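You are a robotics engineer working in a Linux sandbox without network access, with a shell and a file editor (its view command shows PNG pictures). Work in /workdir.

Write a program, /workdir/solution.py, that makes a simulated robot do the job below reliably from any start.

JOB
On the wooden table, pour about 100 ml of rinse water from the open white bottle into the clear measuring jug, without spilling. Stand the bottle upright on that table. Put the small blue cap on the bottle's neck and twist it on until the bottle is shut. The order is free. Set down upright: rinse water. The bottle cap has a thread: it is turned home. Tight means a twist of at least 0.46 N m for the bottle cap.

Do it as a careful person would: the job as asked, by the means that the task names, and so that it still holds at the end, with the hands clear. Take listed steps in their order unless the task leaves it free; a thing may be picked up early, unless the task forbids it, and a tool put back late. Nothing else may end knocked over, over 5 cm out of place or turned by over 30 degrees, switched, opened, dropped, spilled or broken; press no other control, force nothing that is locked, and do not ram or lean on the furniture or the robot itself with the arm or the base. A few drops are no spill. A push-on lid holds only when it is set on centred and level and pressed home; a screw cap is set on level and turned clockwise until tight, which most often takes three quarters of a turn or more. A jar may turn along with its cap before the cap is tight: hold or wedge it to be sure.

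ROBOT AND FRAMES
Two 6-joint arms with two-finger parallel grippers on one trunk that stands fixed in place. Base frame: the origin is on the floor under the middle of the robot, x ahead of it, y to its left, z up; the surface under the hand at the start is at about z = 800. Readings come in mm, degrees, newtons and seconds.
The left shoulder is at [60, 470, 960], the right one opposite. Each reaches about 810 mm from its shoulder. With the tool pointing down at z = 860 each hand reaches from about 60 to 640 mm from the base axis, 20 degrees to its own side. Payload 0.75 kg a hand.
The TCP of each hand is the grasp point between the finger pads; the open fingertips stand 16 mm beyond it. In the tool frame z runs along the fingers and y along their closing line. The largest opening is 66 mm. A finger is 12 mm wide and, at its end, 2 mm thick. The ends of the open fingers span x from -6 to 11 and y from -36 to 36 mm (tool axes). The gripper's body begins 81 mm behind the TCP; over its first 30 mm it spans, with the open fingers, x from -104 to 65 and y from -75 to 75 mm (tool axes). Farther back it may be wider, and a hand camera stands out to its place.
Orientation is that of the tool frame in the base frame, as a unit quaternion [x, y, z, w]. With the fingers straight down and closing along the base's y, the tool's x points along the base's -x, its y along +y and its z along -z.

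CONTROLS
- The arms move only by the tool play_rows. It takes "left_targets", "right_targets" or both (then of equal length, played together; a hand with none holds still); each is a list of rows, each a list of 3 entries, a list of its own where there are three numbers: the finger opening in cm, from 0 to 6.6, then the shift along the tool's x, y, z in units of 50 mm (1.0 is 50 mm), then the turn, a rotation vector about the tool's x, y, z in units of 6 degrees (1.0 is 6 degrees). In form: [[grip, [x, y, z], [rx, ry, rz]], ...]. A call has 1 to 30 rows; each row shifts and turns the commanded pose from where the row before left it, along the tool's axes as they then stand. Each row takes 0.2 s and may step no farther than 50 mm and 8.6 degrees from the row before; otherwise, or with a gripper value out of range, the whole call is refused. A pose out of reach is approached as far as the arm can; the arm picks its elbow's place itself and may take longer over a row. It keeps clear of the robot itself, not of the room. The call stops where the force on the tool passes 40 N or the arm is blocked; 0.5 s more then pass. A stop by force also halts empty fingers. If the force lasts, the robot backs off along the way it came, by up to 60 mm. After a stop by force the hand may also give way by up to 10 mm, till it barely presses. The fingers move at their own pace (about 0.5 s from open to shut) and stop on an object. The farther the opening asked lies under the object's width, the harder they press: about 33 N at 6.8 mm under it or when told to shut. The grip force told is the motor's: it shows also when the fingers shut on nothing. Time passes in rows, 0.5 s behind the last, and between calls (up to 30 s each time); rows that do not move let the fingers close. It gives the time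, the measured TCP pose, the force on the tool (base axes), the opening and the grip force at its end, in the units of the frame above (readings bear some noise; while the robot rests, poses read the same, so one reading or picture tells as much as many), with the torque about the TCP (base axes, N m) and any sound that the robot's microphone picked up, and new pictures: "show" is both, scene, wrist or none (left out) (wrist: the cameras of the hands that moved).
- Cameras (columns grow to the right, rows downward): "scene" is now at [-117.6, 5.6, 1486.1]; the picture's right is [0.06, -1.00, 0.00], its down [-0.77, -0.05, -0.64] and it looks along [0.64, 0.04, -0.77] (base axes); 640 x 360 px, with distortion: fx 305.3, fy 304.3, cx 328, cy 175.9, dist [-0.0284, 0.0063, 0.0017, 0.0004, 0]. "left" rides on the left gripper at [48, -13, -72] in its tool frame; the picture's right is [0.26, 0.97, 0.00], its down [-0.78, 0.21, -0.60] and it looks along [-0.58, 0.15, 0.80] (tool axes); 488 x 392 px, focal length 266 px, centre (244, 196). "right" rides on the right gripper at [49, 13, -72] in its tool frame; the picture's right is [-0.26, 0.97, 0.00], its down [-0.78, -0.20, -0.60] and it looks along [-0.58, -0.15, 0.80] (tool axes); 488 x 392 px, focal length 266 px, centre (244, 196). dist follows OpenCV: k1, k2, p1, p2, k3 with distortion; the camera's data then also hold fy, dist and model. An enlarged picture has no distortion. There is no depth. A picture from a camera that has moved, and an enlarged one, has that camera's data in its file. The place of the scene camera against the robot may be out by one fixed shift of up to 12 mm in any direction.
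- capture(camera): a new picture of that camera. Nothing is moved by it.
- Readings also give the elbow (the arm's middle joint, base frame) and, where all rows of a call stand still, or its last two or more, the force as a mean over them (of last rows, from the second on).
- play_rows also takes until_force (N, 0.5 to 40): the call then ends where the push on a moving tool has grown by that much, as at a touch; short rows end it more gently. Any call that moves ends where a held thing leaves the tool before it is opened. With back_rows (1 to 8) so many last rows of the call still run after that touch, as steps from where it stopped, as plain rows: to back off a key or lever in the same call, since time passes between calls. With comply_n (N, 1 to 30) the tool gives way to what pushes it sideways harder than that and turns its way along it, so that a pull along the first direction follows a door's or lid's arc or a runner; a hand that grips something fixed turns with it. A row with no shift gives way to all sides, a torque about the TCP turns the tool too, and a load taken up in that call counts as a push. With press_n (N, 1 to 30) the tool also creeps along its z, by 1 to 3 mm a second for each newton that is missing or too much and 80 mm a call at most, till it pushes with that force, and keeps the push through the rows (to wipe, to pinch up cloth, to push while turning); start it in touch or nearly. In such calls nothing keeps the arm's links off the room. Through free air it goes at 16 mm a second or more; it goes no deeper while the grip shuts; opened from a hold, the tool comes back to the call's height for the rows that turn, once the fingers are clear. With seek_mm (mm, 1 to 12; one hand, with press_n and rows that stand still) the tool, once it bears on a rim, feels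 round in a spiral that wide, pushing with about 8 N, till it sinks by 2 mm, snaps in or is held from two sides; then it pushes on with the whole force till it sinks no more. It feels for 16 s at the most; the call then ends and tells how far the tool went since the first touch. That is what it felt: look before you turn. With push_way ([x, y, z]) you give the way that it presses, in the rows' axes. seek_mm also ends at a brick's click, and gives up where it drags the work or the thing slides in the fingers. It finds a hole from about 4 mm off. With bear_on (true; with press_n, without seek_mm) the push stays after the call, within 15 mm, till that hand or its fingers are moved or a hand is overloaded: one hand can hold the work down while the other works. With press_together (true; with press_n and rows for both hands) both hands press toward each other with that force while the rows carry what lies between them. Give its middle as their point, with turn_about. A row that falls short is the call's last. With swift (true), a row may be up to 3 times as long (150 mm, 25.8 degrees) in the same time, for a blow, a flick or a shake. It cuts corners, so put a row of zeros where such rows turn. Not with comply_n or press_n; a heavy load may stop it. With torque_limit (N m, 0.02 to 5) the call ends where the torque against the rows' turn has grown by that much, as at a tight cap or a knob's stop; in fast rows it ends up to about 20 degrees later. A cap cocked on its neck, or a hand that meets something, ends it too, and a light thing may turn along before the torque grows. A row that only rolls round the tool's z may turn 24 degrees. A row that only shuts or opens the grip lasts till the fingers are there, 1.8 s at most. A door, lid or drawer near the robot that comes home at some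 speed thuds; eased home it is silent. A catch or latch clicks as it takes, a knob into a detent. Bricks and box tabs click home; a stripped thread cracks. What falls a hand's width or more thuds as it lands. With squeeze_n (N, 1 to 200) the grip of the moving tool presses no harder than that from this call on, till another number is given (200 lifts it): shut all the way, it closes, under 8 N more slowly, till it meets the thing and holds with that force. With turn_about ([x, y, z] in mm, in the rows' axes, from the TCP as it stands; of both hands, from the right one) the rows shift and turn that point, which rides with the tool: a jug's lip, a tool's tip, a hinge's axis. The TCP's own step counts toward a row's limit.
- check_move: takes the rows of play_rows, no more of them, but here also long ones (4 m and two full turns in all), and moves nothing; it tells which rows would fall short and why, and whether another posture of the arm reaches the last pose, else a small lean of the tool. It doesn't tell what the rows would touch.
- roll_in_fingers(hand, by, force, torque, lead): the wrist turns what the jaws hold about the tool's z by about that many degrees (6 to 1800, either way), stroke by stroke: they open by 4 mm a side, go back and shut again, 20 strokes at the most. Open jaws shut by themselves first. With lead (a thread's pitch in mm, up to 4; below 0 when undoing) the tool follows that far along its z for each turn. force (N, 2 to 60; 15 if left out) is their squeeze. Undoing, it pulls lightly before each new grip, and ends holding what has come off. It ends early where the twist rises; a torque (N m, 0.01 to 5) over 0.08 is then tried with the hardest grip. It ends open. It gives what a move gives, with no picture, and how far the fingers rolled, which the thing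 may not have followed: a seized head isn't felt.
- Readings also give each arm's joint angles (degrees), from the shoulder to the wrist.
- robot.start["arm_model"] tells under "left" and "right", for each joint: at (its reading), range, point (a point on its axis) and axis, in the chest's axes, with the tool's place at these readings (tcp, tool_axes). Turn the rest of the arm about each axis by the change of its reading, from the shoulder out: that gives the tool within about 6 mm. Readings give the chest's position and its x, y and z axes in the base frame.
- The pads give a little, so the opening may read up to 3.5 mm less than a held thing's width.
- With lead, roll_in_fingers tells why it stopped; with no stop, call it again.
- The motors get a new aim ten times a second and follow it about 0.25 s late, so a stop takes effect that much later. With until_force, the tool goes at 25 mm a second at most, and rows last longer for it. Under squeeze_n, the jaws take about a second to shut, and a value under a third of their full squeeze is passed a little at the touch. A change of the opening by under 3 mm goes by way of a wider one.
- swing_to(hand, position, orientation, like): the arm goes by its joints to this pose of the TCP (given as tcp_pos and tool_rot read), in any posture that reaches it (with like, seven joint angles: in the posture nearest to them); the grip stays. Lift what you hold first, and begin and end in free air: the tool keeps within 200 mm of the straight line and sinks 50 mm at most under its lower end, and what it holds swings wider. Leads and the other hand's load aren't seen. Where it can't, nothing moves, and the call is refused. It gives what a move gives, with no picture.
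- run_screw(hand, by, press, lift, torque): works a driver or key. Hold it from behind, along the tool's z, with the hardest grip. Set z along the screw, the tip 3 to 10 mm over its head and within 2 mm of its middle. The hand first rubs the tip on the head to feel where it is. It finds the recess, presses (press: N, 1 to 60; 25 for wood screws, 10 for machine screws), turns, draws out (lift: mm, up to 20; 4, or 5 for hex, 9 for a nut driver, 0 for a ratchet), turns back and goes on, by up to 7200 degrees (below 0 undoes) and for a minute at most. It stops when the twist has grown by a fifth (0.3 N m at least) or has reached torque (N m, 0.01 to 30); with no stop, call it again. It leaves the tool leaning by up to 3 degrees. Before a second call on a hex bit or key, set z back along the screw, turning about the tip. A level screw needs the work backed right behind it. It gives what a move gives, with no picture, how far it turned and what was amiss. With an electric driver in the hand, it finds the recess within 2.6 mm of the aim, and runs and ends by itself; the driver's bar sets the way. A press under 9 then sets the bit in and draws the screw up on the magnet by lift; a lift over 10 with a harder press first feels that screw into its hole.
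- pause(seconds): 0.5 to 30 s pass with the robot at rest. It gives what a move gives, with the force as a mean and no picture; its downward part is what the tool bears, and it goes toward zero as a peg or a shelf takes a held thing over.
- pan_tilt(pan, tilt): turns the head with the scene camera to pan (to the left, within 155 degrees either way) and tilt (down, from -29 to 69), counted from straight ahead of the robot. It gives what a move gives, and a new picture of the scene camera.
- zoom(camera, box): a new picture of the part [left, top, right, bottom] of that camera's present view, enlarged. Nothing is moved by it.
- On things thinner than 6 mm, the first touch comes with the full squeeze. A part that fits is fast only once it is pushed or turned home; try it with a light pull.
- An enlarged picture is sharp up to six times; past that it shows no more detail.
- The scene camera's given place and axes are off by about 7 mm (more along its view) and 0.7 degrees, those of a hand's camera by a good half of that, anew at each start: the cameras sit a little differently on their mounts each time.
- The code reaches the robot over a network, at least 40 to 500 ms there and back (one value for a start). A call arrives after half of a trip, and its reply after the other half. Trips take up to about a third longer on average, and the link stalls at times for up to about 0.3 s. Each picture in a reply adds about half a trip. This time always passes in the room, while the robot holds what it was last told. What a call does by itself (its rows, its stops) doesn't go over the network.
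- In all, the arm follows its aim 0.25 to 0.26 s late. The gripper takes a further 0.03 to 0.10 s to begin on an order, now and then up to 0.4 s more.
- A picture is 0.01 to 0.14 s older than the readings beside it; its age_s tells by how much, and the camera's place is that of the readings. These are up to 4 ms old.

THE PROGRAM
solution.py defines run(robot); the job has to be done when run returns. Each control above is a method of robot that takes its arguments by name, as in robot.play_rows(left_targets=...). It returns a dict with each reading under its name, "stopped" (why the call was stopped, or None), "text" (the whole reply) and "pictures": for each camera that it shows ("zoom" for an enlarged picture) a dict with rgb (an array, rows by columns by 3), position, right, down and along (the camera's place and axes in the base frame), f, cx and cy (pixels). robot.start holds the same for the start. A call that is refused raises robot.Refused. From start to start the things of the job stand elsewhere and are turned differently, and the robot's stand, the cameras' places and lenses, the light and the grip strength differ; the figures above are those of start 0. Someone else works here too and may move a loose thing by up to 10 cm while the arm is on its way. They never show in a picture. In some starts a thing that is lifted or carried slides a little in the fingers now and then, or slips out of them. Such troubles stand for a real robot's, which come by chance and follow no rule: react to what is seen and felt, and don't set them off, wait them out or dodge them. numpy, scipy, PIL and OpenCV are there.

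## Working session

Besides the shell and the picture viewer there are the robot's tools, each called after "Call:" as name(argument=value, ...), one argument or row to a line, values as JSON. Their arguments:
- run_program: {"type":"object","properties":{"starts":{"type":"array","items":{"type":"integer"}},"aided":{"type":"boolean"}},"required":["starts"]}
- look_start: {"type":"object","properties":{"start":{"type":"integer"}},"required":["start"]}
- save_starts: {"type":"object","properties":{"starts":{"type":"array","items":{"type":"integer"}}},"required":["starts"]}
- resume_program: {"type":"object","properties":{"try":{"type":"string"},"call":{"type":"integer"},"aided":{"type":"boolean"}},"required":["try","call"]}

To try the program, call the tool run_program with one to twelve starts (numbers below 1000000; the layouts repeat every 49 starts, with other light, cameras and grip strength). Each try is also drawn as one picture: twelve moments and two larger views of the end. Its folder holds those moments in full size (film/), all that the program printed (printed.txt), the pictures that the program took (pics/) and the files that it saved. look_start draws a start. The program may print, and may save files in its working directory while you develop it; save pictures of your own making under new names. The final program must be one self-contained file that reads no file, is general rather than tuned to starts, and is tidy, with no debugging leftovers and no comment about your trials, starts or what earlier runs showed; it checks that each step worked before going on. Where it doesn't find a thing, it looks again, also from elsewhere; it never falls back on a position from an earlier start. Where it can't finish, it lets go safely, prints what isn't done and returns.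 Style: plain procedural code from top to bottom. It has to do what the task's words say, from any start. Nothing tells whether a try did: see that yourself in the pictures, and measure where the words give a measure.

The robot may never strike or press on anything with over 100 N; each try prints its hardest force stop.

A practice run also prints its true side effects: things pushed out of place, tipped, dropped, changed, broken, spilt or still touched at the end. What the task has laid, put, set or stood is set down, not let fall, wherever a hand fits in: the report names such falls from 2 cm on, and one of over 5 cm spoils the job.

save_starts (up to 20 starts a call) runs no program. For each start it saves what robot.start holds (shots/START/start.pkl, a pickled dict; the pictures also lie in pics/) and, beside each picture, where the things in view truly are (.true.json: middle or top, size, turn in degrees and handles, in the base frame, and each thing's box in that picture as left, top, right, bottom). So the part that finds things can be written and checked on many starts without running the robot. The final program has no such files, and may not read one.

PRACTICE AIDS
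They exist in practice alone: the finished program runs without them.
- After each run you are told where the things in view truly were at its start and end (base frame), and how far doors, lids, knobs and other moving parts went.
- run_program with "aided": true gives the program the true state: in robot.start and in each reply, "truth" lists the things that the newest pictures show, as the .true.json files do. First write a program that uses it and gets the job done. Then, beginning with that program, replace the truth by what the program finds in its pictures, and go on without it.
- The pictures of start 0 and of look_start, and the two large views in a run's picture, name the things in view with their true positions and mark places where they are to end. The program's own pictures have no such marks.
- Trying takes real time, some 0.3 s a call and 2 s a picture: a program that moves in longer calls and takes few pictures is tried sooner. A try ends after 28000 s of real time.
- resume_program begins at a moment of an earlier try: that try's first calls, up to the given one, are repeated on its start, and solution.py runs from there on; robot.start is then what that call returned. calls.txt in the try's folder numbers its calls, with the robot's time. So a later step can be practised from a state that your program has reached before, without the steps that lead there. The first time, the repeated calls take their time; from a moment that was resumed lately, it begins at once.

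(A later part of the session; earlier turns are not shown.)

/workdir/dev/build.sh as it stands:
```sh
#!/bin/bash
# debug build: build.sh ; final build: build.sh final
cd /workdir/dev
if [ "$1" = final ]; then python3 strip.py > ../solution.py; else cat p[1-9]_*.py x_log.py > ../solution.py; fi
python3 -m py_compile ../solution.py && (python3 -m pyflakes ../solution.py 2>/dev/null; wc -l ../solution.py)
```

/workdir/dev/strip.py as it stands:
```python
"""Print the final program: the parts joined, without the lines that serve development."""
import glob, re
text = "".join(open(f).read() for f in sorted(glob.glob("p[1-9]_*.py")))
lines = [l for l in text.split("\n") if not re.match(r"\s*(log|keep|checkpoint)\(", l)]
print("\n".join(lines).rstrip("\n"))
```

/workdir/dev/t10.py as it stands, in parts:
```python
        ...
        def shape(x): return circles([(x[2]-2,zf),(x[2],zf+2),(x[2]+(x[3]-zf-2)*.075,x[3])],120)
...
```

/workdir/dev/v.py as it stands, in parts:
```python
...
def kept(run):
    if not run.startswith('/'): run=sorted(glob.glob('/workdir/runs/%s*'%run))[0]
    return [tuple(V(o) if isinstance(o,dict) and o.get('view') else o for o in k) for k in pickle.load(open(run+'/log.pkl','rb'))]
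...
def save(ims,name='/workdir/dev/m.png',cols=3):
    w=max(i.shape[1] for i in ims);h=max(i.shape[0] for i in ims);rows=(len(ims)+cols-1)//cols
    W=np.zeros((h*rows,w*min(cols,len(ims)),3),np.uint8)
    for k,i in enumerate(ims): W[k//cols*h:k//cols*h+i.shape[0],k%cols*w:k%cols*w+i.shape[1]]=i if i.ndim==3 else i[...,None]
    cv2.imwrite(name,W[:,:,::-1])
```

View /workdir/dev/m.png

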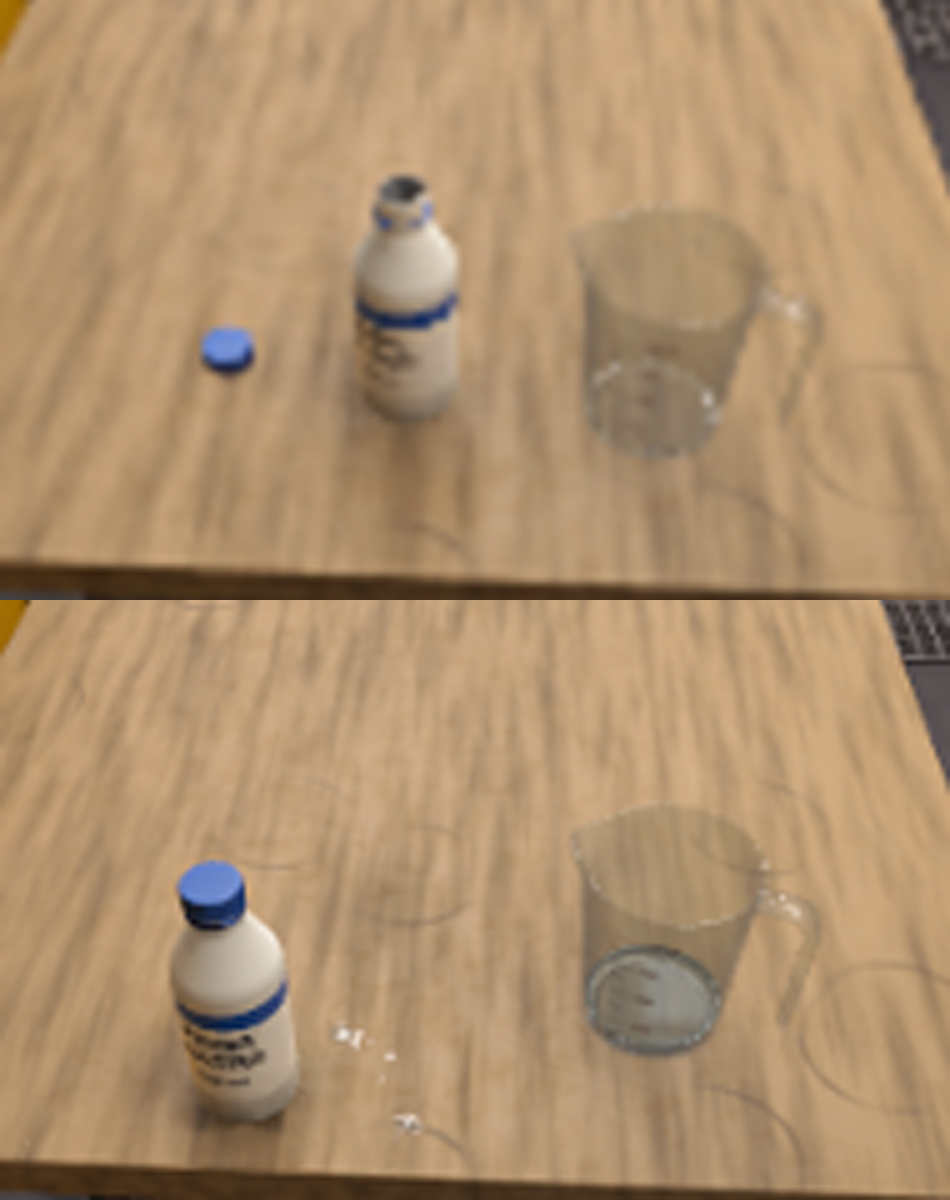

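```bash
cd /workdir/dev; python3 - <<'E'
from v import *
K=kept('067_start118')
ims=[]
for i,k in enumerate(K):
    if k[0]=='confirm' and k[1]=='bottle': print(i,k[1],k[2],k[5].round())
import glob
ims=[]
for r in sorted(glob.glob('/workdir/runs/067_*')):
    f=sorted(glob.glob(r+'/film/*.png'))[-1]
    i=cv2.imread(f)[:,:,::-1]
    c=cv2.resize(i[130:280,210:460],None,fx=2,fy=2,interpolation=cv2.INTER_CUBIC).copy()
    cv2.putText(c,r[-3:],(5,20),0,0.7,(255,0,0),2); ims.append(c)
save(ims,cols=3)
E
grep -n -E "zoom|capture" ../runs/067_start118/calls.txt | awk 'NR%12==0' | cut -c1-150 | head -20
```

```text
0 bottle scene [520.  60. 800.]
5 bottle scene [520.  60. 800.]
9 bottle scene [520.  60. 800.]
12 bottle scene [520.  60. 800.]
26 bottle scene [444.  32. 800.]
41 bottle scene [435.  33. 800.]
58 bottle scene [439.  23. 800.]
69 bottle scene [440.  21. 800.]
80 bottle scene [445.  21. 800.]
105 bottle scene [436. 121. 800.]
118 bottle scene [424. 159. 800.]
131 bottle scene [425. 161. 800.]
132 bottle right [425. 160. 800.]
141 bottle scene [424. 166. 800.]
142 bottle scene [424. 166. 800.]
38:38 73.6 s capture
65:65 125.2 s zoom
102:102 165.4 s zoom
121:121 185.2 s zoom
152:152 234.7 s zoom
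186:186 280.1 s zoom
207:207 302.2 s zoom
247:247 369.9 s zoom
278:278 412.4 s zoom
306:306 450.2 s zoom
337:337 490.7 s zoom
373:373 547.1 s zoom
400:400 582.5 s zoom
425:425 608.6 s zoom
```

View /workdir/dev/m.png

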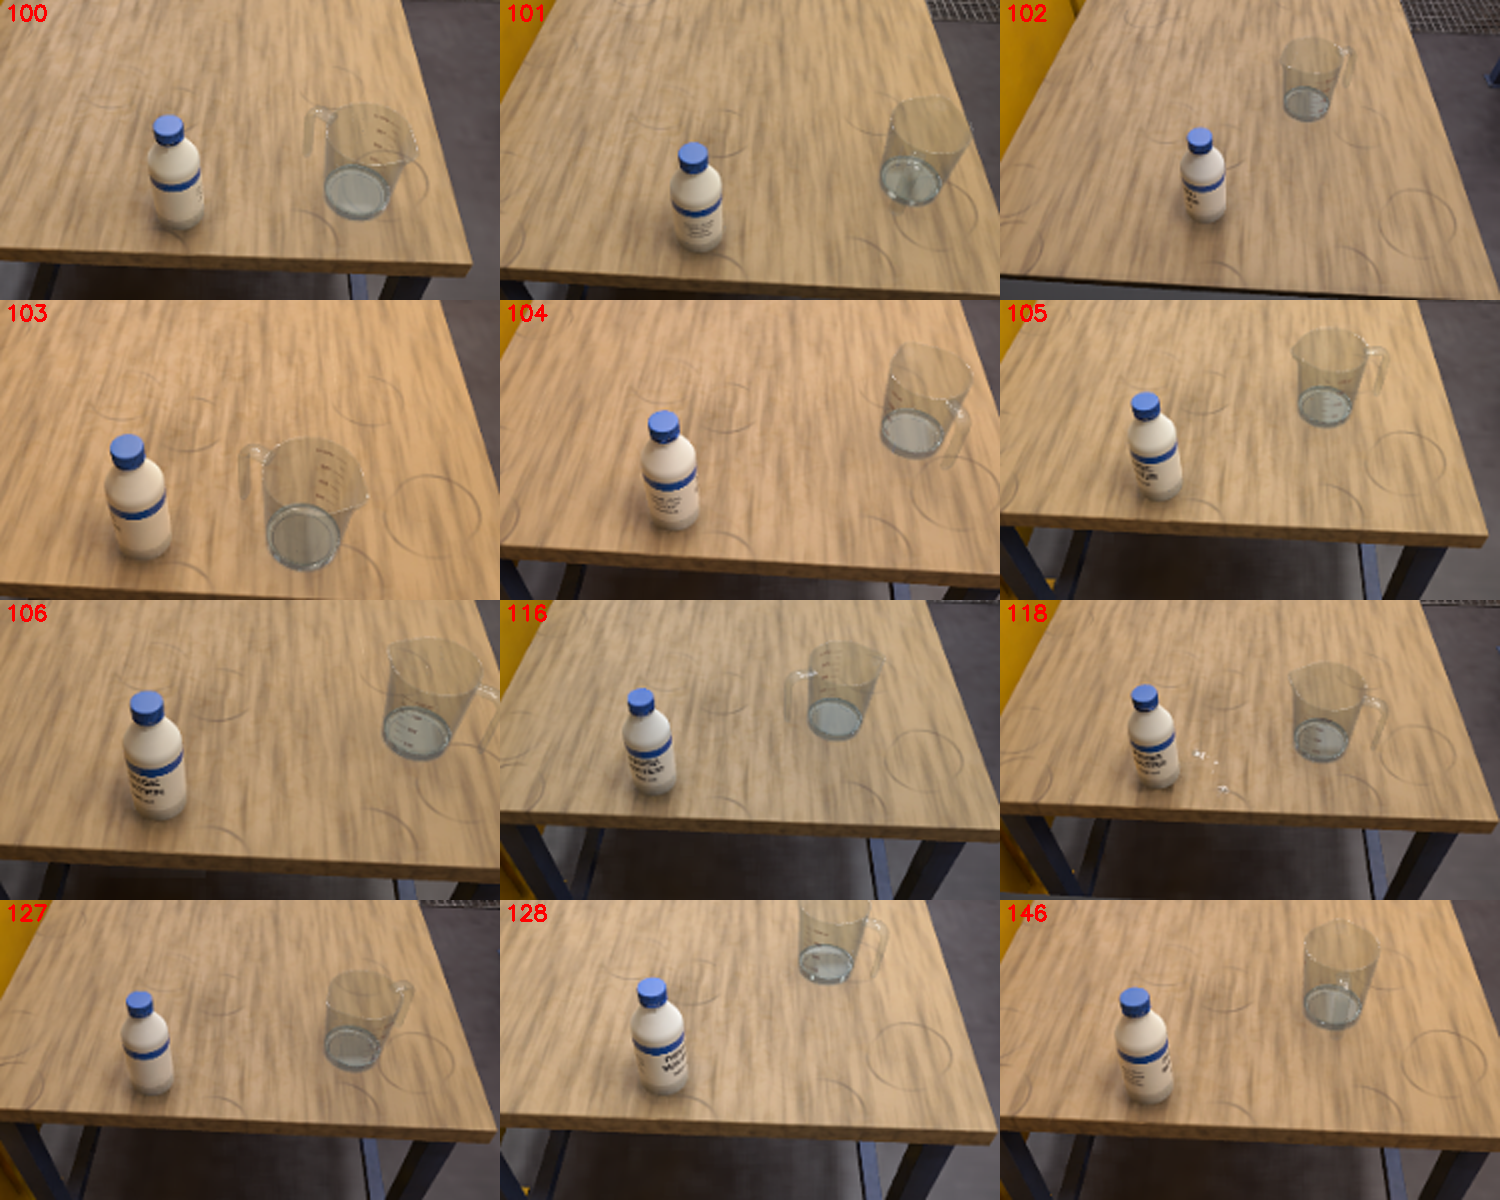

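```bash
cd /workdir/dev; python3 - <<'E'
from v import *
K=kept('067_start118')
ims=[]
for i in (26,41,58,69,80,105):
    c=K[i][3].rgb.copy(); c=cv2.resize(c,(480,int(480*c.shape[0]/c.shape[1]))); cv2.putText(c,str(i),(5,20),0,0.7,(255,0,0),2); ims.append(c)
for n in ('07_292s','08_411s','09_505s'):
    i=cv2.imread(f'/workdir/runs/067_start118/film/{n}.png')[:,:,::-1]; ims.append(cv2.resize(i[150:240,260:380],None,fx=4,fy=4,interpolation=cv2.INTER_CUBIC))
save(ims,cols=3)
E
```

```text
(no output)
```

View /workdir/dev/m.png

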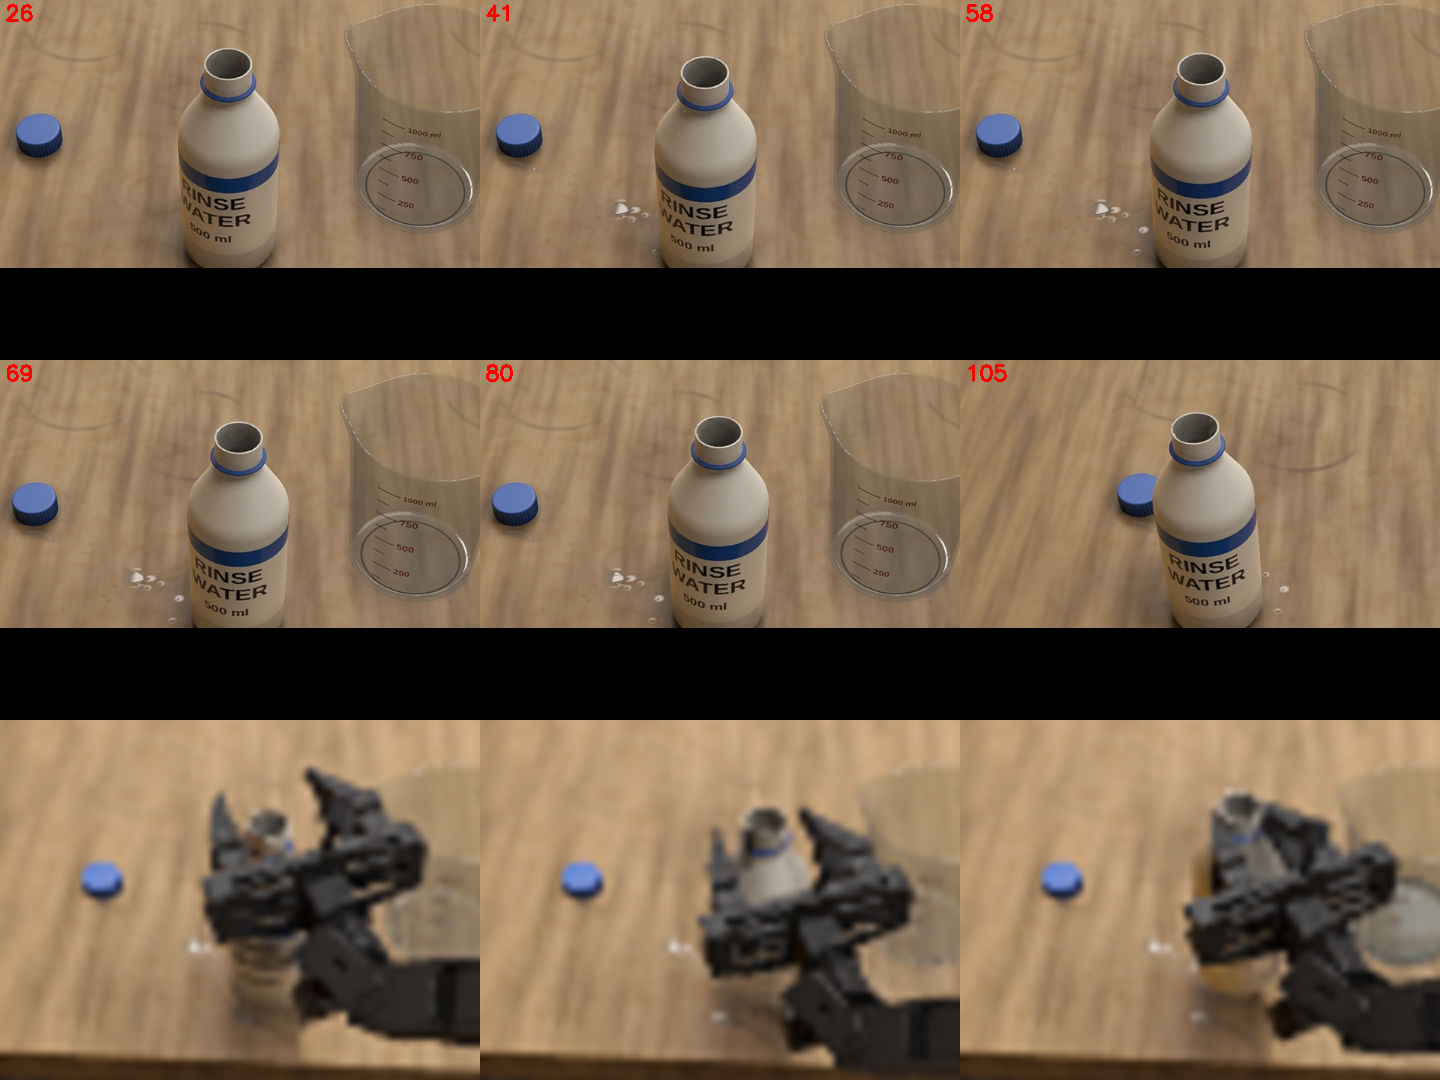

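```bash
cd /workdir; dev/build.sh final; grep -n -E "log\(|keep\(|checkpoint|pickle|open\(" solution.py; awk 'length>120' solution.py | wc -l; python3 -m pyflakes solution.py; python3 -m pycodestyle --max-line-length=120 solution.py 2>&1 | head; sed -n 280,760p solution.py
```

```text
1864 ../solution.py
493:    excess = np.log(np.maximum(view.soft[..., 2] - view.soft[..., 0], 0) + 10)
550:    shade = np.log(view.soft[..., 1] + 5)
755:    hue = np.diff(np.log(image + 3), axis=2)
761:    shade, weight = np.log(image[..., 1] + 5), wood.astype(np.float32)
0
python3.13: No module named pycodestyle

def relax(job, hand):
    """Bring the aim back to where the arm is, so that it no longer presses on anything."""
    q = joints(job, hand)
    follow(job, hand, [q, q], slack=np.zeros(6), free=False)


# ---------------------------------------------------------------- cameras and outlines

def picture_axes(picture):
    return turn(turn_of(np.array([picture["right"], picture["down"], picture["along"]]).T))


def make_view(picture, position, axes):
    """A picture together with its camera's true place and axes."""
    rgb = np.ascontiguousarray(picture["rgb"][:, :, :3])
    soft = cv2.GaussianBlur(rgb.astype(np.float32), (0, 0), 0.8)
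    return SimpleNamespace(rgb=rgb, position=position, axes=axes, size=np.array(rgb.shape[1::-1]),
                           focal=np.array([picture["f"], picture.get("fy", picture["f"])], float),
                           centre=np.array([picture["cx"], picture["cy"]], float),
                           dist=picture.get("dist"), soft=soft,
                           blue=(soft[..., 2] - soft[..., 0]) / (soft[..., 2] + soft[..., 0] + 20))


def placed(view, position, axes):
    return SimpleNamespace(**{**vars(view), "position": position, "axes": axes})


def project(view, points):
    """Pixel places of points; those behind the camera land far outside the picture."""
    local = (np.asarray(points, float) - view.position) @ view.axes
    xy = np.where(local[..., 2:] > 1, local[..., :2] / np.maximum(local[..., 2:], 1), 9.0)
    if view.dist is not None:
        k1, k2, p1, p2, _ = view.dist
        x, y = xy[..., 0], xy[..., 1]
        r2 = np.minimum(x * x + y * y, 3.0)
        xy = xy * (1 + k1 * r2 + k2 * r2 * r2)[..., None] + np.stack(
            [2 * p1 * x * y + p2 * (r2 + 2 * x * x), p1 * (r2 + 2 * y * y) + 2 * p2 * x * y], -1)
    return xy * view.focal + view.centre


def along_rays(position, rays, height):
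    return position + rays * (height - position[2]) / rays[..., 2:]


def on_plane(view, pixels, height):
    """Where the rays through pixels of an undistorted view meet a level plane."""
    xy = (np.asarray(pixels, float) - view.centre) / view.focal
    return along_rays(view.position, np.concatenate([xy, np.ones_like(xy[..., :1])], -1) @ view.axes.T, height)


def in_picture(view, pixels, border=1.0):
    return np.all((pixels > border) & (pixels < view.size - border), -1)


def sample(image, pixels):
    """Interpolated image values at a table of pixel places."""
    return cv2.remap(image, (pixels - 0.5).astype(np.float32), None, cv2.INTER_LINEAR,
                     borderMode=cv2.BORDER_REPLICATE)


def camera_pose(job, name):
    if name == "scene":
        position, axes = job.scene_pose
        return position + job.scene_error[3:], axes @ turn(job.scene_error[:3])
    tcp, axes = tool_pose(job, name)
    return tcp + axes @ job.arms[name].eye, axes @ job.arms[name].eye_axes


def lens_of(job, name):
    """A camera's whole view as it now stands, without taking a picture."""
    return placed(job.lenses[name], *camera_pose(job, name))


def look(job, name):
    """A whole picture of a camera."""
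    return make_view(job.robot.capture(camera=name)["pictures"][name], *camera_pose(job, name))


def look_box(job, name, box):
    """An enlarged picture of a box of pixels."""
    reply = job.robot.zoom(camera=name, box=[int(round(edge)) for edge in box])
    return make_view(reply["pictures"]["zoom"], *camera_pose(job, name))


def look_at(job, name, point, radius):
    """An enlarged picture of a ball round a point, or of as much of it as the camera has in view."""
    lens = lens_of(job, name)
    pixels = project(lens, point + radius * np.vstack([np.eye(3), -np.eye(3)]) @ lens.axes.T)
    share = np.clip((np.ptp(pixels, axis=0) / lens.size).max(), 1 / 6, 0.95)
    corner = np.clip(pixels.mean(0) - share * lens.size / 2, 0, (1 - share) * lens.size)
    return look_box(job, name, np.r_[corner, corner + share * lens.size])


def circles(profile, count=48):
    """Points of a round body, given as (radius, height) pairs, in its own frame."""
    angles = np.linspace(0, 2 * np.pi, count, endpoint=False)
    return np.vstack([np.c_[r * np.cos(angles), r * np.sin(angles), np.full(count, z)] for r, z in profile])


def leaning(lean):
    """Axes of a body that leans by a rotation vector about x and y."""
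    return turn([lean[0], lean[1], 0])


def silhouette(view, points):
    """Indices of the points that make up the outline of a convex body."""
    return cv2.convexHull(project(view, points).astype(np.float32), returnPoints=False)[:, 0]


def outline(view, shape, origin, axes, count=90):
    """Evenly spread points on the outline of a convex shape, and their outward normals in the picture."""
    corners = shape[silhouette(view, origin + shape @ axes.T)]
    corners = np.vstack([corners, corners[:1]])
    pixels = project(view, origin + corners @ axes.T)
    steps = np.diff(pixels, axis=0)
    lengths = np.r_[0, np.cumsum(np.linalg.norm(steps, axis=1) + 1e-6)]
    places = (np.arange(count) + 0.5) / count * lengths[-1]
    points = np.stack([np.interp(places, lengths, corners[:, k]) for k in range(3)], 1)
    normals = unit(steps[np.searchsorted(lengths, places) - 1][:, ::-1] * [1, -1] + 1e-9)
    outward = np.sum(normals * (project(view, origin + points @ axes.T) - pixels.mean(0)), 1)
    return points, normals * np.sign(outward)[:, None]


def covered(view, pixels, points, margin=2.0):
    """Which pixels lie within the outline of a convex body."""
    hull = cv2.convexHull(project(view, points).astype(np.float32))
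    return np.array([cv2.pointPolygonTest(hull, (float(u), float(v)), True) > -margin for u, v in pixels], bool)


def find_edges(view, image, pixels, normals, reach, contrast):
    """Along each normal, the offset at which the image falls most steeply, and whether it does so clearly."""
    offsets = np.arange(-np.ceil(reach) - 3, np.ceil(reach) + 4)
    places = pixels[:, None] + normals[:, None] * offsets[None, :, None]
    values = sample(image, places)
    fall = values[:, :-2] - values[:, 2:]
    best = 2 + np.argmax(fall[:, 2:-2] * (1 - 0.3 * (offsets[3:-3] / (reach + 1)) ** 2), 1)
    rows = np.arange(len(pixels))
    before, peak, after = (fall[rows, best + k] for k in (-1, 0, 1))
    shift = np.clip((after - before) / (2 * np.maximum(2 * peak - before - after, 1e-6)), -1, 1)
    clear = (values[rows, best - 1] - values[rows, best + 3] > contrast) & (peak >= np.maximum(before, after))
    return offsets[best + 1] + shift, clear & in_picture(view, places[rows, best + 1], 3)


def fit_outline(view, edges_of, start, spread, reaches, axes_of=leaning):
    """Fit a pose (x, y, z and the numbers from which axes_of makes the axes) to edges in a picture.

    edges_of(view, origin, axes) lists (points, normals, image, contrast); `spread` tells how far each
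    number may be from `start`; the search narrows through `reaches`, in mm.
    Returns the pose, and the share of the edge points in view that agree with it.
    """
    def misses(x):
        return np.sum((project(view, x[:3] + points @ axes_of(x[3:]).T) - found) * normals, 1) / noise

    def residuals(x):
        miss = misses(x)
        return np.r_[np.sign(miss) * np.sqrt(np.log1p(miss ** 2)), (x - start) / spread]

    pose = np.array(start, float)
    for reach in reaches:
        origin, axes = pose[:3], axes_of(pose[3:])
        scale = view.focal[0] / max((origin - view.position) @ view.axes[:, 2], 30.0)
        matches, sought, noise = np.zeros((0, 7)), 0, max(0.15 * reach * scale, 0.6)
        for points, normals, image, contrast in edges_of(view, origin, axes):
            if len(points):
                pixels = project(view, origin + points @ axes.T)
                offsets, clear = find_edges(view, image, pixels, normals, max(reach * scale, 2), contrast)
                matches = np.vstack([matches, np.c_[points, normals, pixels + normals * offsets[:, None]][clear]])
                sought += in_picture(view, pixels, 3).sum()
        if len(matches) < 12:
            return pose, 0.0
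        points, normals, found = np.hsplit(matches, [3, 5])
        pose = least_squares(residuals, pose, x_scale=np.minimum(spread, 1), max_nfev=25).x
    return pose, np.sum(np.abs(misses(pose)) < 2.0) / max(sought, 30)


def best_fit(view, edges_of, starts, spread, reaches):
    return max((fit_outline(view, edges_of, start, spread, reaches) for start in starts), key=lambda fit: fit[1])


# ---------------------------------------------------------------- the things in pictures

BOTTLE_HEIGHT = 188.0
# Shapes of the bottle have their origin in the middle of its mouth, that of the cap in its open side.
NECK = circles([(16, 0), (16, -14.4)])
RING = circles([(17.87 + np.cos(a), -16.7 + np.sin(a)) for a in np.radians([-90, -45, 0, 45, 90])], 72)
BAND = circles([(36, -76), (36, -91)], 72)
CAP = circles([(18.6, 0), (19, 0.4), (19, 14.5), (18.8, 15.25), (18.25, 15.8), (17.5, 16)], 72)
CAP_TOP = circles([(18.8, 15.1)], 72)
JUG_FOOT = circles([(40, 1)], 72)
JUG_FLOOR, ML_PER_MM = 4.5, 7.35
GOOD_FIT = 0.6
MAP_CELL = 2.0
MAP = np.stack(np.meshgrid(np.arange(150, 1270, MAP_CELL), np.arange(-480, 740, MAP_CELL), [TABLE],
                           indexing="ij"), -1)[:, :, 0]


def facing(view, points, origin, axes):
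    """How squarely the wall of a round body faces the camera at points of it, from -1 to 1."""
    return np.sum(unit(points * [1, 1, 0]) * unit((view.position - origin) @ axes - points), 1)


def cap_edges(view, origin, axes):
    return [(*outline(view, CAP, origin, axes), view.blue, 0.12)]


def held_cap_edges(view, origin, axes):
    """The outline, and the near edge of the top, which tells how the cap leans.

    That edge is sought in the plain excess of blue over red, which the white glint beside it does not change.
    """
    points, normals = outline(view, CAP_TOP, origin, axes, 60)
    near = points[:, :2] @ unit(((view.position - origin) @ axes)[:2]) > 10
    excess = np.log(np.maximum(view.soft[..., 2] - view.soft[..., 0], 0) + 10)
    return cap_edges(view, origin, axes) + [(points[near], normals[near], excess, 0.12)]


def lies_open_side_up(view, cap):
    """Whether the cap on the table shows a bright rim round a dark hollow, instead of its plain top."""
    rim, inside = sample(view.soft[..., 2], project(view, cap + circles([(17.6, 16), (14, 16)]).reshape(2, -1, 3)))
    return np.median(rim / (inside + 1)) > 1.35


def ring_edges(view, origin, axes, hidden_by=()):
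    """Edges of the blue ring on the neck, without those behind the neck or behind other convex bodies."""
    points, normals = outline(view, RING, origin, axes)
    pixels = project(view, origin + points @ axes.T)
    seen = ~np.any([covered(view, pixels, body) for body in (origin + NECK @ axes.T, *hidden_by)], 0)
    return [(points[seen], normals[seen], view.blue, 0.12)]


def held_ring_edges(view, origin, axes):
    """The arc of the ring that shows between the fingers. Only true blue counts, or the white rim would pass for it."""
    points, normals = outline(view, RING, origin, axes)
    near = facing(view, points, origin, axes) > 0.4
    return [(points[near], normals[near], np.maximum(view.blue, 0), 0.08)]


def bottle_edges(view, origin, axes):
    """The ring, and the upper and lower edges of the label's blue band."""
    edges = ring_edges(view, origin, axes)
    for circle, outward in ((BAND[:72], -1), (BAND[72:], 1)):
        points, normals = outline(view, circle, origin, axes)
        near = facing(view, points, origin, axes) > 0.15
        edges.append((points[near], normals[near] * outward, view.blue, 0.12))
    return edges


def water_edges(image, view, origin, axes):
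    """The near edge of the water's foot and the far edge of its surface; the axes stretch a unit depth."""
    points, normals = outline(view, circles([(47.9, 0), (47.9 + 0.077 * axes[2, 2], 1)], 72), origin, axes, 120)
    near_or_far = np.abs(unit(points[:, :2]) @ unit((view.position - origin)[:2])) > 0.35
    return [(points[near_or_far], normals[near_or_far], image, 0.04)]


def fit_water(view, place):
    """Match the outline of the bluish water in the jug. Returns the share that shows, the jug's place and the ml."""
    size = int(7 * view.focal[0] / np.linalg.norm(view.position - place)) | 1
    blue = cv2.morphologyEx(view.blue, cv2.MORPH_CLOSE, np.ones((size, size)))
    # Glare on the surface and the faint foot of the jug itself have edges too, which would mislead the coarse search.
    plain = np.clip(blue - float(np.percentile(blue, 20)), 0.06, 0.125)
    pose = [*place[:2], TABLE + JUG_FLOOR, 10]
    for image, reaches in ((plain, (10, 5)), (blue, (4, 2.5))):
        pose, share = fit_outline(view, partial(water_edges, image), pose, [30, 30, 0.05, 20], reaches,
                                  lambda depth: np.diag([1, 1, *depth]))
    return share, np.r_[pose[:2], TABLE], (pose[3] - 0.9) * ML_PER_MM


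def fit_jug_foot(view, place):
    """Match the thin dark ring in the jug's foot. Returns the share of it that shows, and the jug's place."""
    shade = np.log(view.soft[..., 1] + 5)
    dark = np.clip(cv2.GaussianBlur(shade, (0, 0), 2) - shade, 0, 0.03)
    for steps in (np.arange(-14, 14.1, 0.5), np.arange(-0.5, 0.51, 0.1)):
        places = place + np.stack(np.meshgrid(steps, steps, [0]), -1).reshape(-1, 3)
        pixels = project(view, places[:, None] + JUG_FOOT)
        values = sample(dark, pixels) * in_picture(view, pixels)
        place = places[values.sum(1).argmax()]
    inside, on, outside = sample(dark, project(view, place + JUG_FOOT * np.array([0.93, 1, 1.07])[:, None, None]))
    return np.mean(on - np.maximum(inside, outside) > 0.006), place


def fit_thing(view, thing, place, wet):
    """How well a thing that stands near a place agrees with a view, from 0 to 1, and where it stands."""
    if thing == "jug":
        share, found, _ = fit_water(view, place) if wet else (0, place, 0)
        return (share, found) if share >= GOOD_FIT else fit_jug_foot(view, place)
    edges_of, height = {"bottle": (bottle_edges, BOTTLE_HEIGHT), "cap": (cap_edges, 0)}[thing]
    pose, share = fit_outline(view, edges_of, [*place[:2], TABLE + height, 0, 0], [30, 30, 0.05, 0.05, 0.05],
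                              (10, 5, 4))
    return share, np.r_[pose[:2], TABLE]


def overhead(view, image):
    """An image of a view laid out on the table, and where it has that in sight."""
    pixels = project(view, MAP)
    return sample(image, pixels), in_picture(view, pixels, 2)


def jug_guesses(view):
    """Middles of the discs on the table that are a little bluer than the wood round them."""
    blue, seen = overhead(view, view.blue)
    score = np.zeros(blue.shape)
    for way in circles([(1 / MAP_CELL, 0)], 24)[:, :2]:
        (inner, _), (outer, in_sight) = ([np.roll(layer, -np.round(way * radius).astype(int), (0, 1))
                                          for layer in (blue, seen)] for radius in (43, 55))
        score += np.clip(inner - outer, -0.03, 0.03) * in_sight * seen / 24
    peaks = (score > 0.012) & (score == cv2.dilate(score, np.ones((25, 25))))
    return MAP[peaks][np.argsort(-score[peaks])]


def blue_guesses(view, thing):
    """Places at which the strongly blue blobs of a view would put the cap or the bottle."""
    _, _, stats, middles = cv2.connectedComponentsWithStats((view.blue > 0.2).astype(np.uint8))
    height, back, size = {"cap": (10, 0, 34), "bottle": (104, 26, 27)}[thing]
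    places = on_plane(view, middles[1:] + 0.5, TABLE + height)
    away = places - view.position
    sizes = np.sqrt(stats[1:, cv2.CC_STAT_AREA]) * (away @ view.axes[:, 2]) / view.focal[0]
    places = places + unit(away * [1, 1, 0]) * back - Z * height
    return [places[k] for k in np.argsort(np.abs(sizes - size)) if 0.4 < sizes[k] / size < 1.7]


# ---------------------------------------------------------------- room to move

# Balls (x, y, z, radius) that wrap the gripper, in the tool frame; a finger's y counts from its pad.
FINGER_BALLS = np.array([[2, 1, 9, 8], [2, 5, -12, 11], [0, 11, -38, 17], [0, 17, -64, 24]], float)
HAND_BALLS = np.array([[0, -49, -102, 31], [0, 0, -102, 31], [0, 49, -102, 31], [42, 0, -88, 28],
                       [-45, 0, -105, 30], [-76, 0, -110, 35], [0, 0, -150, 42], [0, 0, -200, 45]], float)
CARRIED_BOTTLE = circles([(36, -188), (36, -150), (36, -110), (36, -64), (16, -24), (16, 0)], 10)
# Upright cylinders (radius, height) that wrap each thing, the jug whichever way its handle points.
WRAPS = {"jug": [(99, 134), (82, 145)], "bottle": [(37, 140), (20, 196)], "cap": [(20, 25)]}
# What a hand has to stay clear of on its way: all that stands on the table, the trunk and the mast of the head.
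ROOF = [(800, 0, 620, TABLE + BOTTLE_HEIGHT + 12), (60, 0, 300, 980), (-170, 0, 180, 1600)]
PARKED = np.array([0.0, -12, 80, 0, 100, 0])
WIDE_OPEN = 66.0


def other(hand):
    return HANDS[hand == "left"]


def distance(a, b):
    return np.linalg.norm(a[:2] - b[:2])


def arm_balls(hand, q, width=WIDE_OPEN):
    tcp, axes, elbow, wrist = chain(hand, q)
    finger = FINGER_BALLS + [0, width / 2, 0, 0]
    tool = np.vstack([finger, finger * [1, -1, 1, 1], HAND_BALLS])
    links = [np.r_[wrist + (elbow - wrist) * t, 42] for t in (0.2, 0.4, 0.6, 0.8, 1)]
    upper_arm = turn(Z * SIDE[hand] * q[0]) @ turn(Y * q[1])[:, 2] * UPPER_ARM[2]
    links += [np.r_[SHOULDER[hand] + upper_arm * t, 40] for t in (0.25, 0.5, 0.75, 1)]
    return np.vstack([np.c_[tcp + tool[:, :3] @ axes.T, tool[:, 3]], links])


def other_balls(job, hand):
    return arm_balls(other(hand), joints(job, other(hand)))


def carried_balls(hand, q, mouth):
    """Points on a bottle that is held from the side, its mouth at a given place in the tool frame."""
    tcp, axes = forward(hand, q)
    return np.c_[tcp + (mouth + CARRIED_BOTTLE @ from_side(0)) @ axes.T, np.ones(len(CARRIED_BOTTLE))]


def posts_but(places, left_out):
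    """Upright cylinders (x, y, radius, top) round all things but one."""
    return [(*place[:2], radius, TABLE + height)
            for thing, place in places.items() if thing != left_out for radius, height in WRAPS[thing]]


def gap_to_posts(balls, posts):
    gap = np.inf
    for x, y, radius, top in posts:
        beside, above = np.hypot(balls[:, 0] - x, balls[:, 1] - y) - radius, balls[:, 2] - top
        outside = np.hypot(np.maximum(beside, 0), np.maximum(above, 0)) + np.minimum(np.maximum(beside, above), 0)
        gap = min(gap, (outside - balls[:, 3]).min())
    return gap


def gap_between(balls, others):
    return (np.linalg.norm(balls[:, None, :3] - others[None, :, :3], axis=2) - balls[:, 3:] - others[:, 3]).min()


def gap_to_sides(balls):
    """There may be walls close beside the robot, so the arms stay within its width."""
    return (600 - np.abs(balls[:, 1]) - balls[:, 3]).min()


def coarse_path(hand, poses):
    return line_path(hand, posture(hand, *poses[0]), poses[1:], 70, 18)


def ease(job, hand, poses, posts, mouth=None, beside=None):
    """How easy a move through poses is: 0 at a tight gap, a joint limit, full stretch or a straight wrist, 1 at best.

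    `mouth` is that of a held bottle; `beside` wraps the other arm, which counts as parked if it is left out.
    """
    path = coarse_path(hand, poses)
    if path is None or path[0] is None:
        return -1.0
    path = np.array(path)
    read = path - job.arms[hand].offsets
    scores = [1.0, (min((read - JOINT_RANGE[:, 0]).min(), (JOINT_RANGE[:, 1] - read).min()) - 5) / 20,
              (path[:, 4].min() - 14) / 25, (path[:, 2].min() - 30) / 25]
    if min(scores) > 0:
        balls = np.vstack([arm_balls(hand, q, WIDE_OPEN if mouth is None else 32) for q in path])
        beside = arm_balls(other(hand), PARKED) if beside is None else beside
        scores += [(gap_to_posts(balls, posts) - 8) / 12, (gap_between(balls, beside) - 15) / 30,
                   gap_to_sides(balls) / 20]
        if mouth is not None:
            scores.append((gap_to_posts(np.vstack([carried_balls(hand, q, mouth) for q in path]), posts) - 4) / 12)
    return min(scores)


def on_table(job, place, margin):
    return cv2.pointPolygonTest(job.table[:, :2].astype(np.float32), (float(place[0]), float(place[1])), True) > margin


def glide(job, hand, poses, mm=25.0, degrees=6.0, **options):
    """Move in straight lines through tool poses, by so many mm and degrees a row. Returns whether it was stopped."""
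    path = line_path(hand, joints(job, hand), poses, mm, degrees)
    if path is None:
        raise GiveUp(f"the {hand} arm could not reach where it had to go")
    return follow(job, hand, path, **options) is not None


def high_path(job, hand, goal):
    """Joint angles that lead to a posture, above everything that stands on the table."""
    start, lifted = joints(job, hand), np.array([0, -18.0, 0, 0, 0, 0])
    routes = [[], [(start + goal) / 2 + lifted], [start + lifted, goal + lifted], [PARKED],
              [start + lifted, PARKED, goal + lifted]]
    paths = []
    for route in routes:
        path = [start]
        for q in route + [goal]:
            path += joint_path(hand, path[-1], q)[1:]
        balls = np.vstack([arm_balls(hand, q) for q in path[2:-2] + [goal]])
        room = min(gap_to_posts(balls, ROOF), gap_between(balls, other_balls(job, hand)) - 20, gap_to_sides(balls) + 10)
        paths.append((min(room, 10) - len(route), path))
        if room > 10:
            break
    return max(paths, key=lambda pair: pair[0])[1]


def travel(job, hand, goal):
    """Swing by the joints to a posture. One stop may be the joints' friction; a second one ends the job."""
    if all(follow(job, hand, high_path(job, hand, goal)) for _ in range(2)):
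        raise GiveUp(f"the {hand} arm was blocked")


def park(job, hands=HANDS):
    """Get hands out of the way. Stops and pushes change the robot's aim unseen, so it is set outright there."""
    for hand in hands:
        if np.abs(joints(job, hand) - PARKED).max() > 10:
            travel(job, hand, PARKED)
            arm = job.arms[hand]
            arm.aim, arm.sag = forward(hand, PARKED - arm.offsets), np.zeros(6)
            job.now = job.robot.swing_to(hand=hand, position=arm.aim[0].tolist(),
                                         orientation=Rotation.from_matrix(arm.aim[1]).as_quat().tolist(),
                                         like=np.array(job.now[hand + "_joint angles"]).tolist())
            wait(job, 0.5)


# ---------------------------------------------------------------- mapping the table and calibrating on its grain

# All joints but the last, which is turned so that the camera faces the table.
SURVEY_POSTURES = [[17, 18, 45, 0, 100], [16, 28, 42, 65, 78], [15, -19, 116, 89, 42], [40, -15, 105, 0, 85],
                   [65, -11, 108, -85, 36], [66, 28, 38, -76, 84], [62, 16, 46, 4, 96]]
SCENE_SPREAD = [0.5, 0.5, 0.5, 7, 7, 7]
ARM_SPREAD = [3.0] * 6 + [0.3] * 3 + [4.0] * 3


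def wood_in(image, likely):
    """Where an overhead image has the colour that most of its `likely` part has."""
    green = image[..., 1]
    hue = np.diff(np.log(image + 3), axis=2)
    likely = likely & (green > 0.6 * np.percentile(green[likely], 90))
    return np.all(np.abs(hue - np.median(hue[likely], 0)) < [0.12, 0.2], 2) & (green > 0.45 * np.median(green[likely]))
def grain_of(image, wood):
python3.13: No module named pyflakes
```

```bash
cd /workdir; sed -n 760,925p solution.py; ls dev | tr '\n' ' '; cat dev/strip.py
```

```text
def grain_of(image, wood):
    shade, weight = np.log(image[..., 1] + 5), wood.astype(np.float32)
    fine, broad = (cv2.GaussianBlur(shade * weight, (0, 0), size) / (cv2.GaussianBlur(weight, (0, 0), size) + 1e-4)
                   for size in (1, 7))
    return np.clip((fine - broad) * weight, -0.12, 0.12)


def table_tiles(job):
    """Enlarged pictures of the scene camera that cover the table."""
    lens = lens_of(job, "scene")
    pixels = np.clip(project(lens, job.table), 0, lens.size)
    low, extent = pixels.min(0), np.ptp(pixels, axis=0)
    size = lens.size / 3
    counts = np.ceil(extent / size / 0.94).astype(int)
    for step in np.ndindex(*counts):
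        corner = np.clip(low + (extent - size) * step / np.maximum(counts - 1, 1), 0, lens.size - size)
        yield look_box(job, "scene", np.r_[corner, corner + size])


def map_table(job):
    """Find the table's outline with the scene camera. Returns the grain of its wood, and where that is seen."""
    job.now = job.robot.pan_tilt(pan=3, tilt=47)
    picture = job.now["pictures"]["scene"]
    job.scene_pose = np.array(picture["position"], float), picture_axes(picture)
    view = make_view(picture, *job.scene_pose)
    image, seen = overhead(view, view.soft)
    ahead = np.all(np.abs(MAP[..., :2] - [650, 100]) < 250, 2)
    wood = cv2.morphologyEx((wood_in(image, ahead) & seen).astype(np.uint8), cv2.MORPH_OPEN, np.ones((11, 11)))
    contours = cv2.findContours(wood, cv2.RETR_EXTERNAL, cv2.CHAIN_APPROX_SIMPLE)[0]
    if not contours:
        raise GiveUp("the table was not found")
    hull = cv2.convexHull(max(contours, key=cv2.contourArea))
    job.table = MAP[hull[:, 0, 1], hull[:, 0, 0]]
    for view in table_tiles(job):
        tile, seen = overhead(view, view.soft)
        image[seen] = tile[seen]
    wood = wood_in(image, ahead) & (cv2.fillConvexPoly(np.zeros_like(wood), hull, 1) > 0)
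    return grain_of(image, wood), wood


def peak_shift(before, peak, after):
    return (before - after) / (2 * min(before + after - 2 * peak, -1e-9))


def match_grain(table_grain, grain, wood, reach):
    """Pairs of map points at which patches of a view's grain appear and at which they belong."""
    half, pairs = 22, []
    for i in range(half, wood.shape[0] - half, 18):
        for j in range(half, wood.shape[1] - half, 18):
            if wood[i - half:i + half, j - half:j + half].mean() > 0.93:
                top, left = max(0, i - half - reach), max(0, j - half - reach)
                fit = cv2.matchTemplate(table_grain[top:i + half + reach, left:j + half + reach],
                                        grain[i - half:i + half, j - half:j + half], cv2.TM_CCOEFF_NORMED)
                a, b = np.unravel_index(fit.argmax(), fit.shape)
                if fit[a, b] > 0.45 and 0 < a < fit.shape[0] - 1 and 0 < b < fit.shape[1] - 1:
                    shift = [peak_shift(*fit[a - 1:a + 2, b]), peak_shift(*fit[a, b - 1:b + 2]), 0]
                    pairs.append((MAP[i, j], MAP[top + a + half, left + b + half] + MAP_CELL * np.array(shift)))
    return np.array(pairs).reshape(-1, 2, 3)


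def register(view, table_grain, table_wood):
    """Points of the table's map and the pixels at which a hand camera's view shows them, or None."""
    def moved(x):
        return placed(view, view.position + x[3:], view.axes @ turn(x[:3]))

    def misses(x):
        return np.r_[(project(moved(x), points) - pixels).ravel(), x[:3] / 20, x[3:] / 100]

    for reach, tolerance in ((60, 6), (20, 3), (6, 1.5), (4, 1)):
        image, seen = overhead(view, view.soft)
        seen &= np.sum((MAP - view.position) ** 2, 2) < 9 * view.focal[0] * (view.position[2] - TABLE)
        if np.sum(seen & table_wood) < 5000:
            return None
        wood = seen & wood_in(image, seen & table_wood)
        pairs = match_grain(table_grain, grain_of(image, wood), wood, reach)
        if len(pairs) < 8:
            return None
        pixels, points = project(view, pairs[:, 0]), pairs[:, 1]
        agree = cv2.findHomography(points[:, :2], pixels, cv2.RANSAC, tolerance)[1][:, 0] > 0
        pixels, points = pixels[agree], points[agree]
        view = moved(least_squares(misses, np.zeros(6), x_scale=[1, 1, 1, 8, 8, 8]).x)
    if len(points) < 25:
        return None
    some = np.linspace(0, len(points) - 1, 25).astype(int)
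    return points[some], pixels[some]


def on_true_table(job, points):
    """Where points of the map, which was drawn before the scene camera was calibrated, truly are."""
    position, axes = camera_pose(job, "scene")
    return along_rays(position, (points - job.scene_pose[0]) @ job.scene_pose[1] @ axes.T, TABLE)


def fit_calibration(job, mounts, sightings, start, rounds):
    """Fit the joints' offsets and the cameras' mounts to what was seen. Returns the fit and its miss in pixels."""
    spread = np.r_[SCENE_SPREAD, ARM_SPREAD, ARM_SPREAD]

    def misses(x):
        values = x * spread
        job.scene_error = values[:6]
        for hand, part in zip(HANDS, values[6:].reshape(2, 12)):
            arm = job.arms[hand]
            arm.offsets, arm.eye_axes, arm.eye = part[:6], turn(part[6:9]) @ mounts[hand][1], mounts[hand][0] + part[9:]
        found = [x]
        for hand, q, tcp, points, pixels in sightings:
            arm = job.arms[hand]
            tcp, axes = true_pose(hand, q, tcp, arm.offsets)
            lens = placed(job.lenses[hand], tcp + axes @ arm.eye, axes @ arm.eye_axes)
            found.append((project(lens, on_true_table(job, points)) - pixels).ravel())
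        return np.concatenate(found)

    x = least_squares(misses, start, loss="soft_l1", f_scale=2, max_nfev=rounds).x
    return x, np.median(np.abs(misses(x)[len(x):]))


def near_table(job):
    """The middle of the table's near half."""
    return np.r_[job.table[:, 0].min() + 380, (job.table[:, 1].min() + job.table[:, 1].max()) / 2, TABLE]


def survey_posture(job, hand, first_joints, target):
    """The given joint angles, with the hand turned so that it stays high and its camera faces a point."""
    def merit(q):
        tcp, axes = forward(hand, q)
        aimed = unit(target - tcp - axes @ job.arms[hand].eye) @ axes @ job.arms[hand].eye_axes[:, 2]
        return aimed + min(gap_to_posts(arm_balls(hand, q), ROOF) - 65, 0) / 50

    return max((np.r_[first_joints, last] for last in np.arange(-155.0, 156, 10)), key=merit)


def calibrate(job):
    """Find the errors of the joints' readings and of the cameras' places from views of the table's grain."""
    table_grain, table_wood = map_table(job)
    mounts = {hand: (job.arms[hand].eye, job.arms[hand].eye_axes) for hand in HANDS}
    sightings, fit = [], np.zeros(30)
    for hand in HANDS:
        for count, first_joints in enumerate(SURVEY_POSTURES, 1):
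            travel(job, hand, survey_posture(job, hand, first_joints, near_table(job)))
            play(job, hand, [], rest=2)
            match = register(look(job, hand), table_grain, table_wood)
            if match is not None:
                sightings.append((hand, read_joints(job.now, hand), read_pose(job.now, hand)[0], *match))
                if count in (1, 3):
                    fit, _ = fit_calibration(job, mounts, sightings, fit, 4)
        travel(job, hand, PARKED)
        if sum(sighting[0] == hand for sighting in sightings) < 3:
            raise GiveUp(f"the {hand} arm could not be calibrated")
    fit, miss = fit_calibration(job, mounts, sightings, fit, 15)
    if miss > 1.5:
        raise GiveUp("the arms could not be calibrated")
    job.table = on_true_table(job, job.table)


# ---------------------------------------------------------------- finding the things

# The height and the radius of the ball that a close look at each thing takes in.
CLOSE_LOOKS = {"bottle": (135, 75), "jug": (5, 65), "cap": (8, 40)}
MOVED = 17.0


def confirm(job, camera, thing, place):
    """Take a close look for a thing at a place, and note where exactly it stands if it is there.

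    Less of it has to show if that is just where it last stood.
    """
    height, radius = CLOSE_LOOKS[thing]
brief.sh build.sh caps_close.pkl caps_diffn.pkl caps_old.pkl chk.py e1.py e10.py e11.py e12.py e13.py e14.py e15.py e16.py e17.py e2.py e20.py e21.py e22.py e23.py e24.py e25.py e26.py e27.py e28.py e29.py e3.py e30.py e31.py e32.py e4.py e5.py e6.py e7.py e8.py e9.py ex.sh fit.py hist.py lay.py lib0.py lib1.py m.png m0.png m1.png mock.py mock2.py mont.py moved.py notips.pkl old ortho.py p1_core.py p2_view.py p3_shapes.py p4_room.py p5_calib.py p6_find.py p7_plan.py p8_pour.py p9_cap.py prof.py reg.py strip.py t1.py t10.py t11.py t12.py t13.py t14.py t15.py t16.py t17.py t18.py t19.py t2.py t20.py t21.py t22.py t23.py t24.py t25.py t3.py t30.py t31.py t32.py t33.py t34.py t35.py t4.py t40.py t41.py t42.py t43.py t44.py t45.py t46.py t47.py t48.py t49.py t5.py t50.py t51.py t52.py t53.py t54.py t55.py t56.py t57.py t6.py t60.py t61.py t62.py t63.py t64.py t65.py t66.py t67.py t7.py t70.py t71.py t72.py t73.py t8.py t9.py tx.py v.py vis.py wet.pkl x_cap.py x_common.py x_log.py """Print the final program: the parts joined, without the lines that serve development."""
import glob, re
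text = "".join(open(f).read() for f in sorted(glob.glob("p[1-9]_*.py")))
lines = [l for l in text.split("\n") if not re.match(r"\s*(log|keep|checkpoint)\(", l)]
print("\n".join(lines).rstrip("\n"))
```

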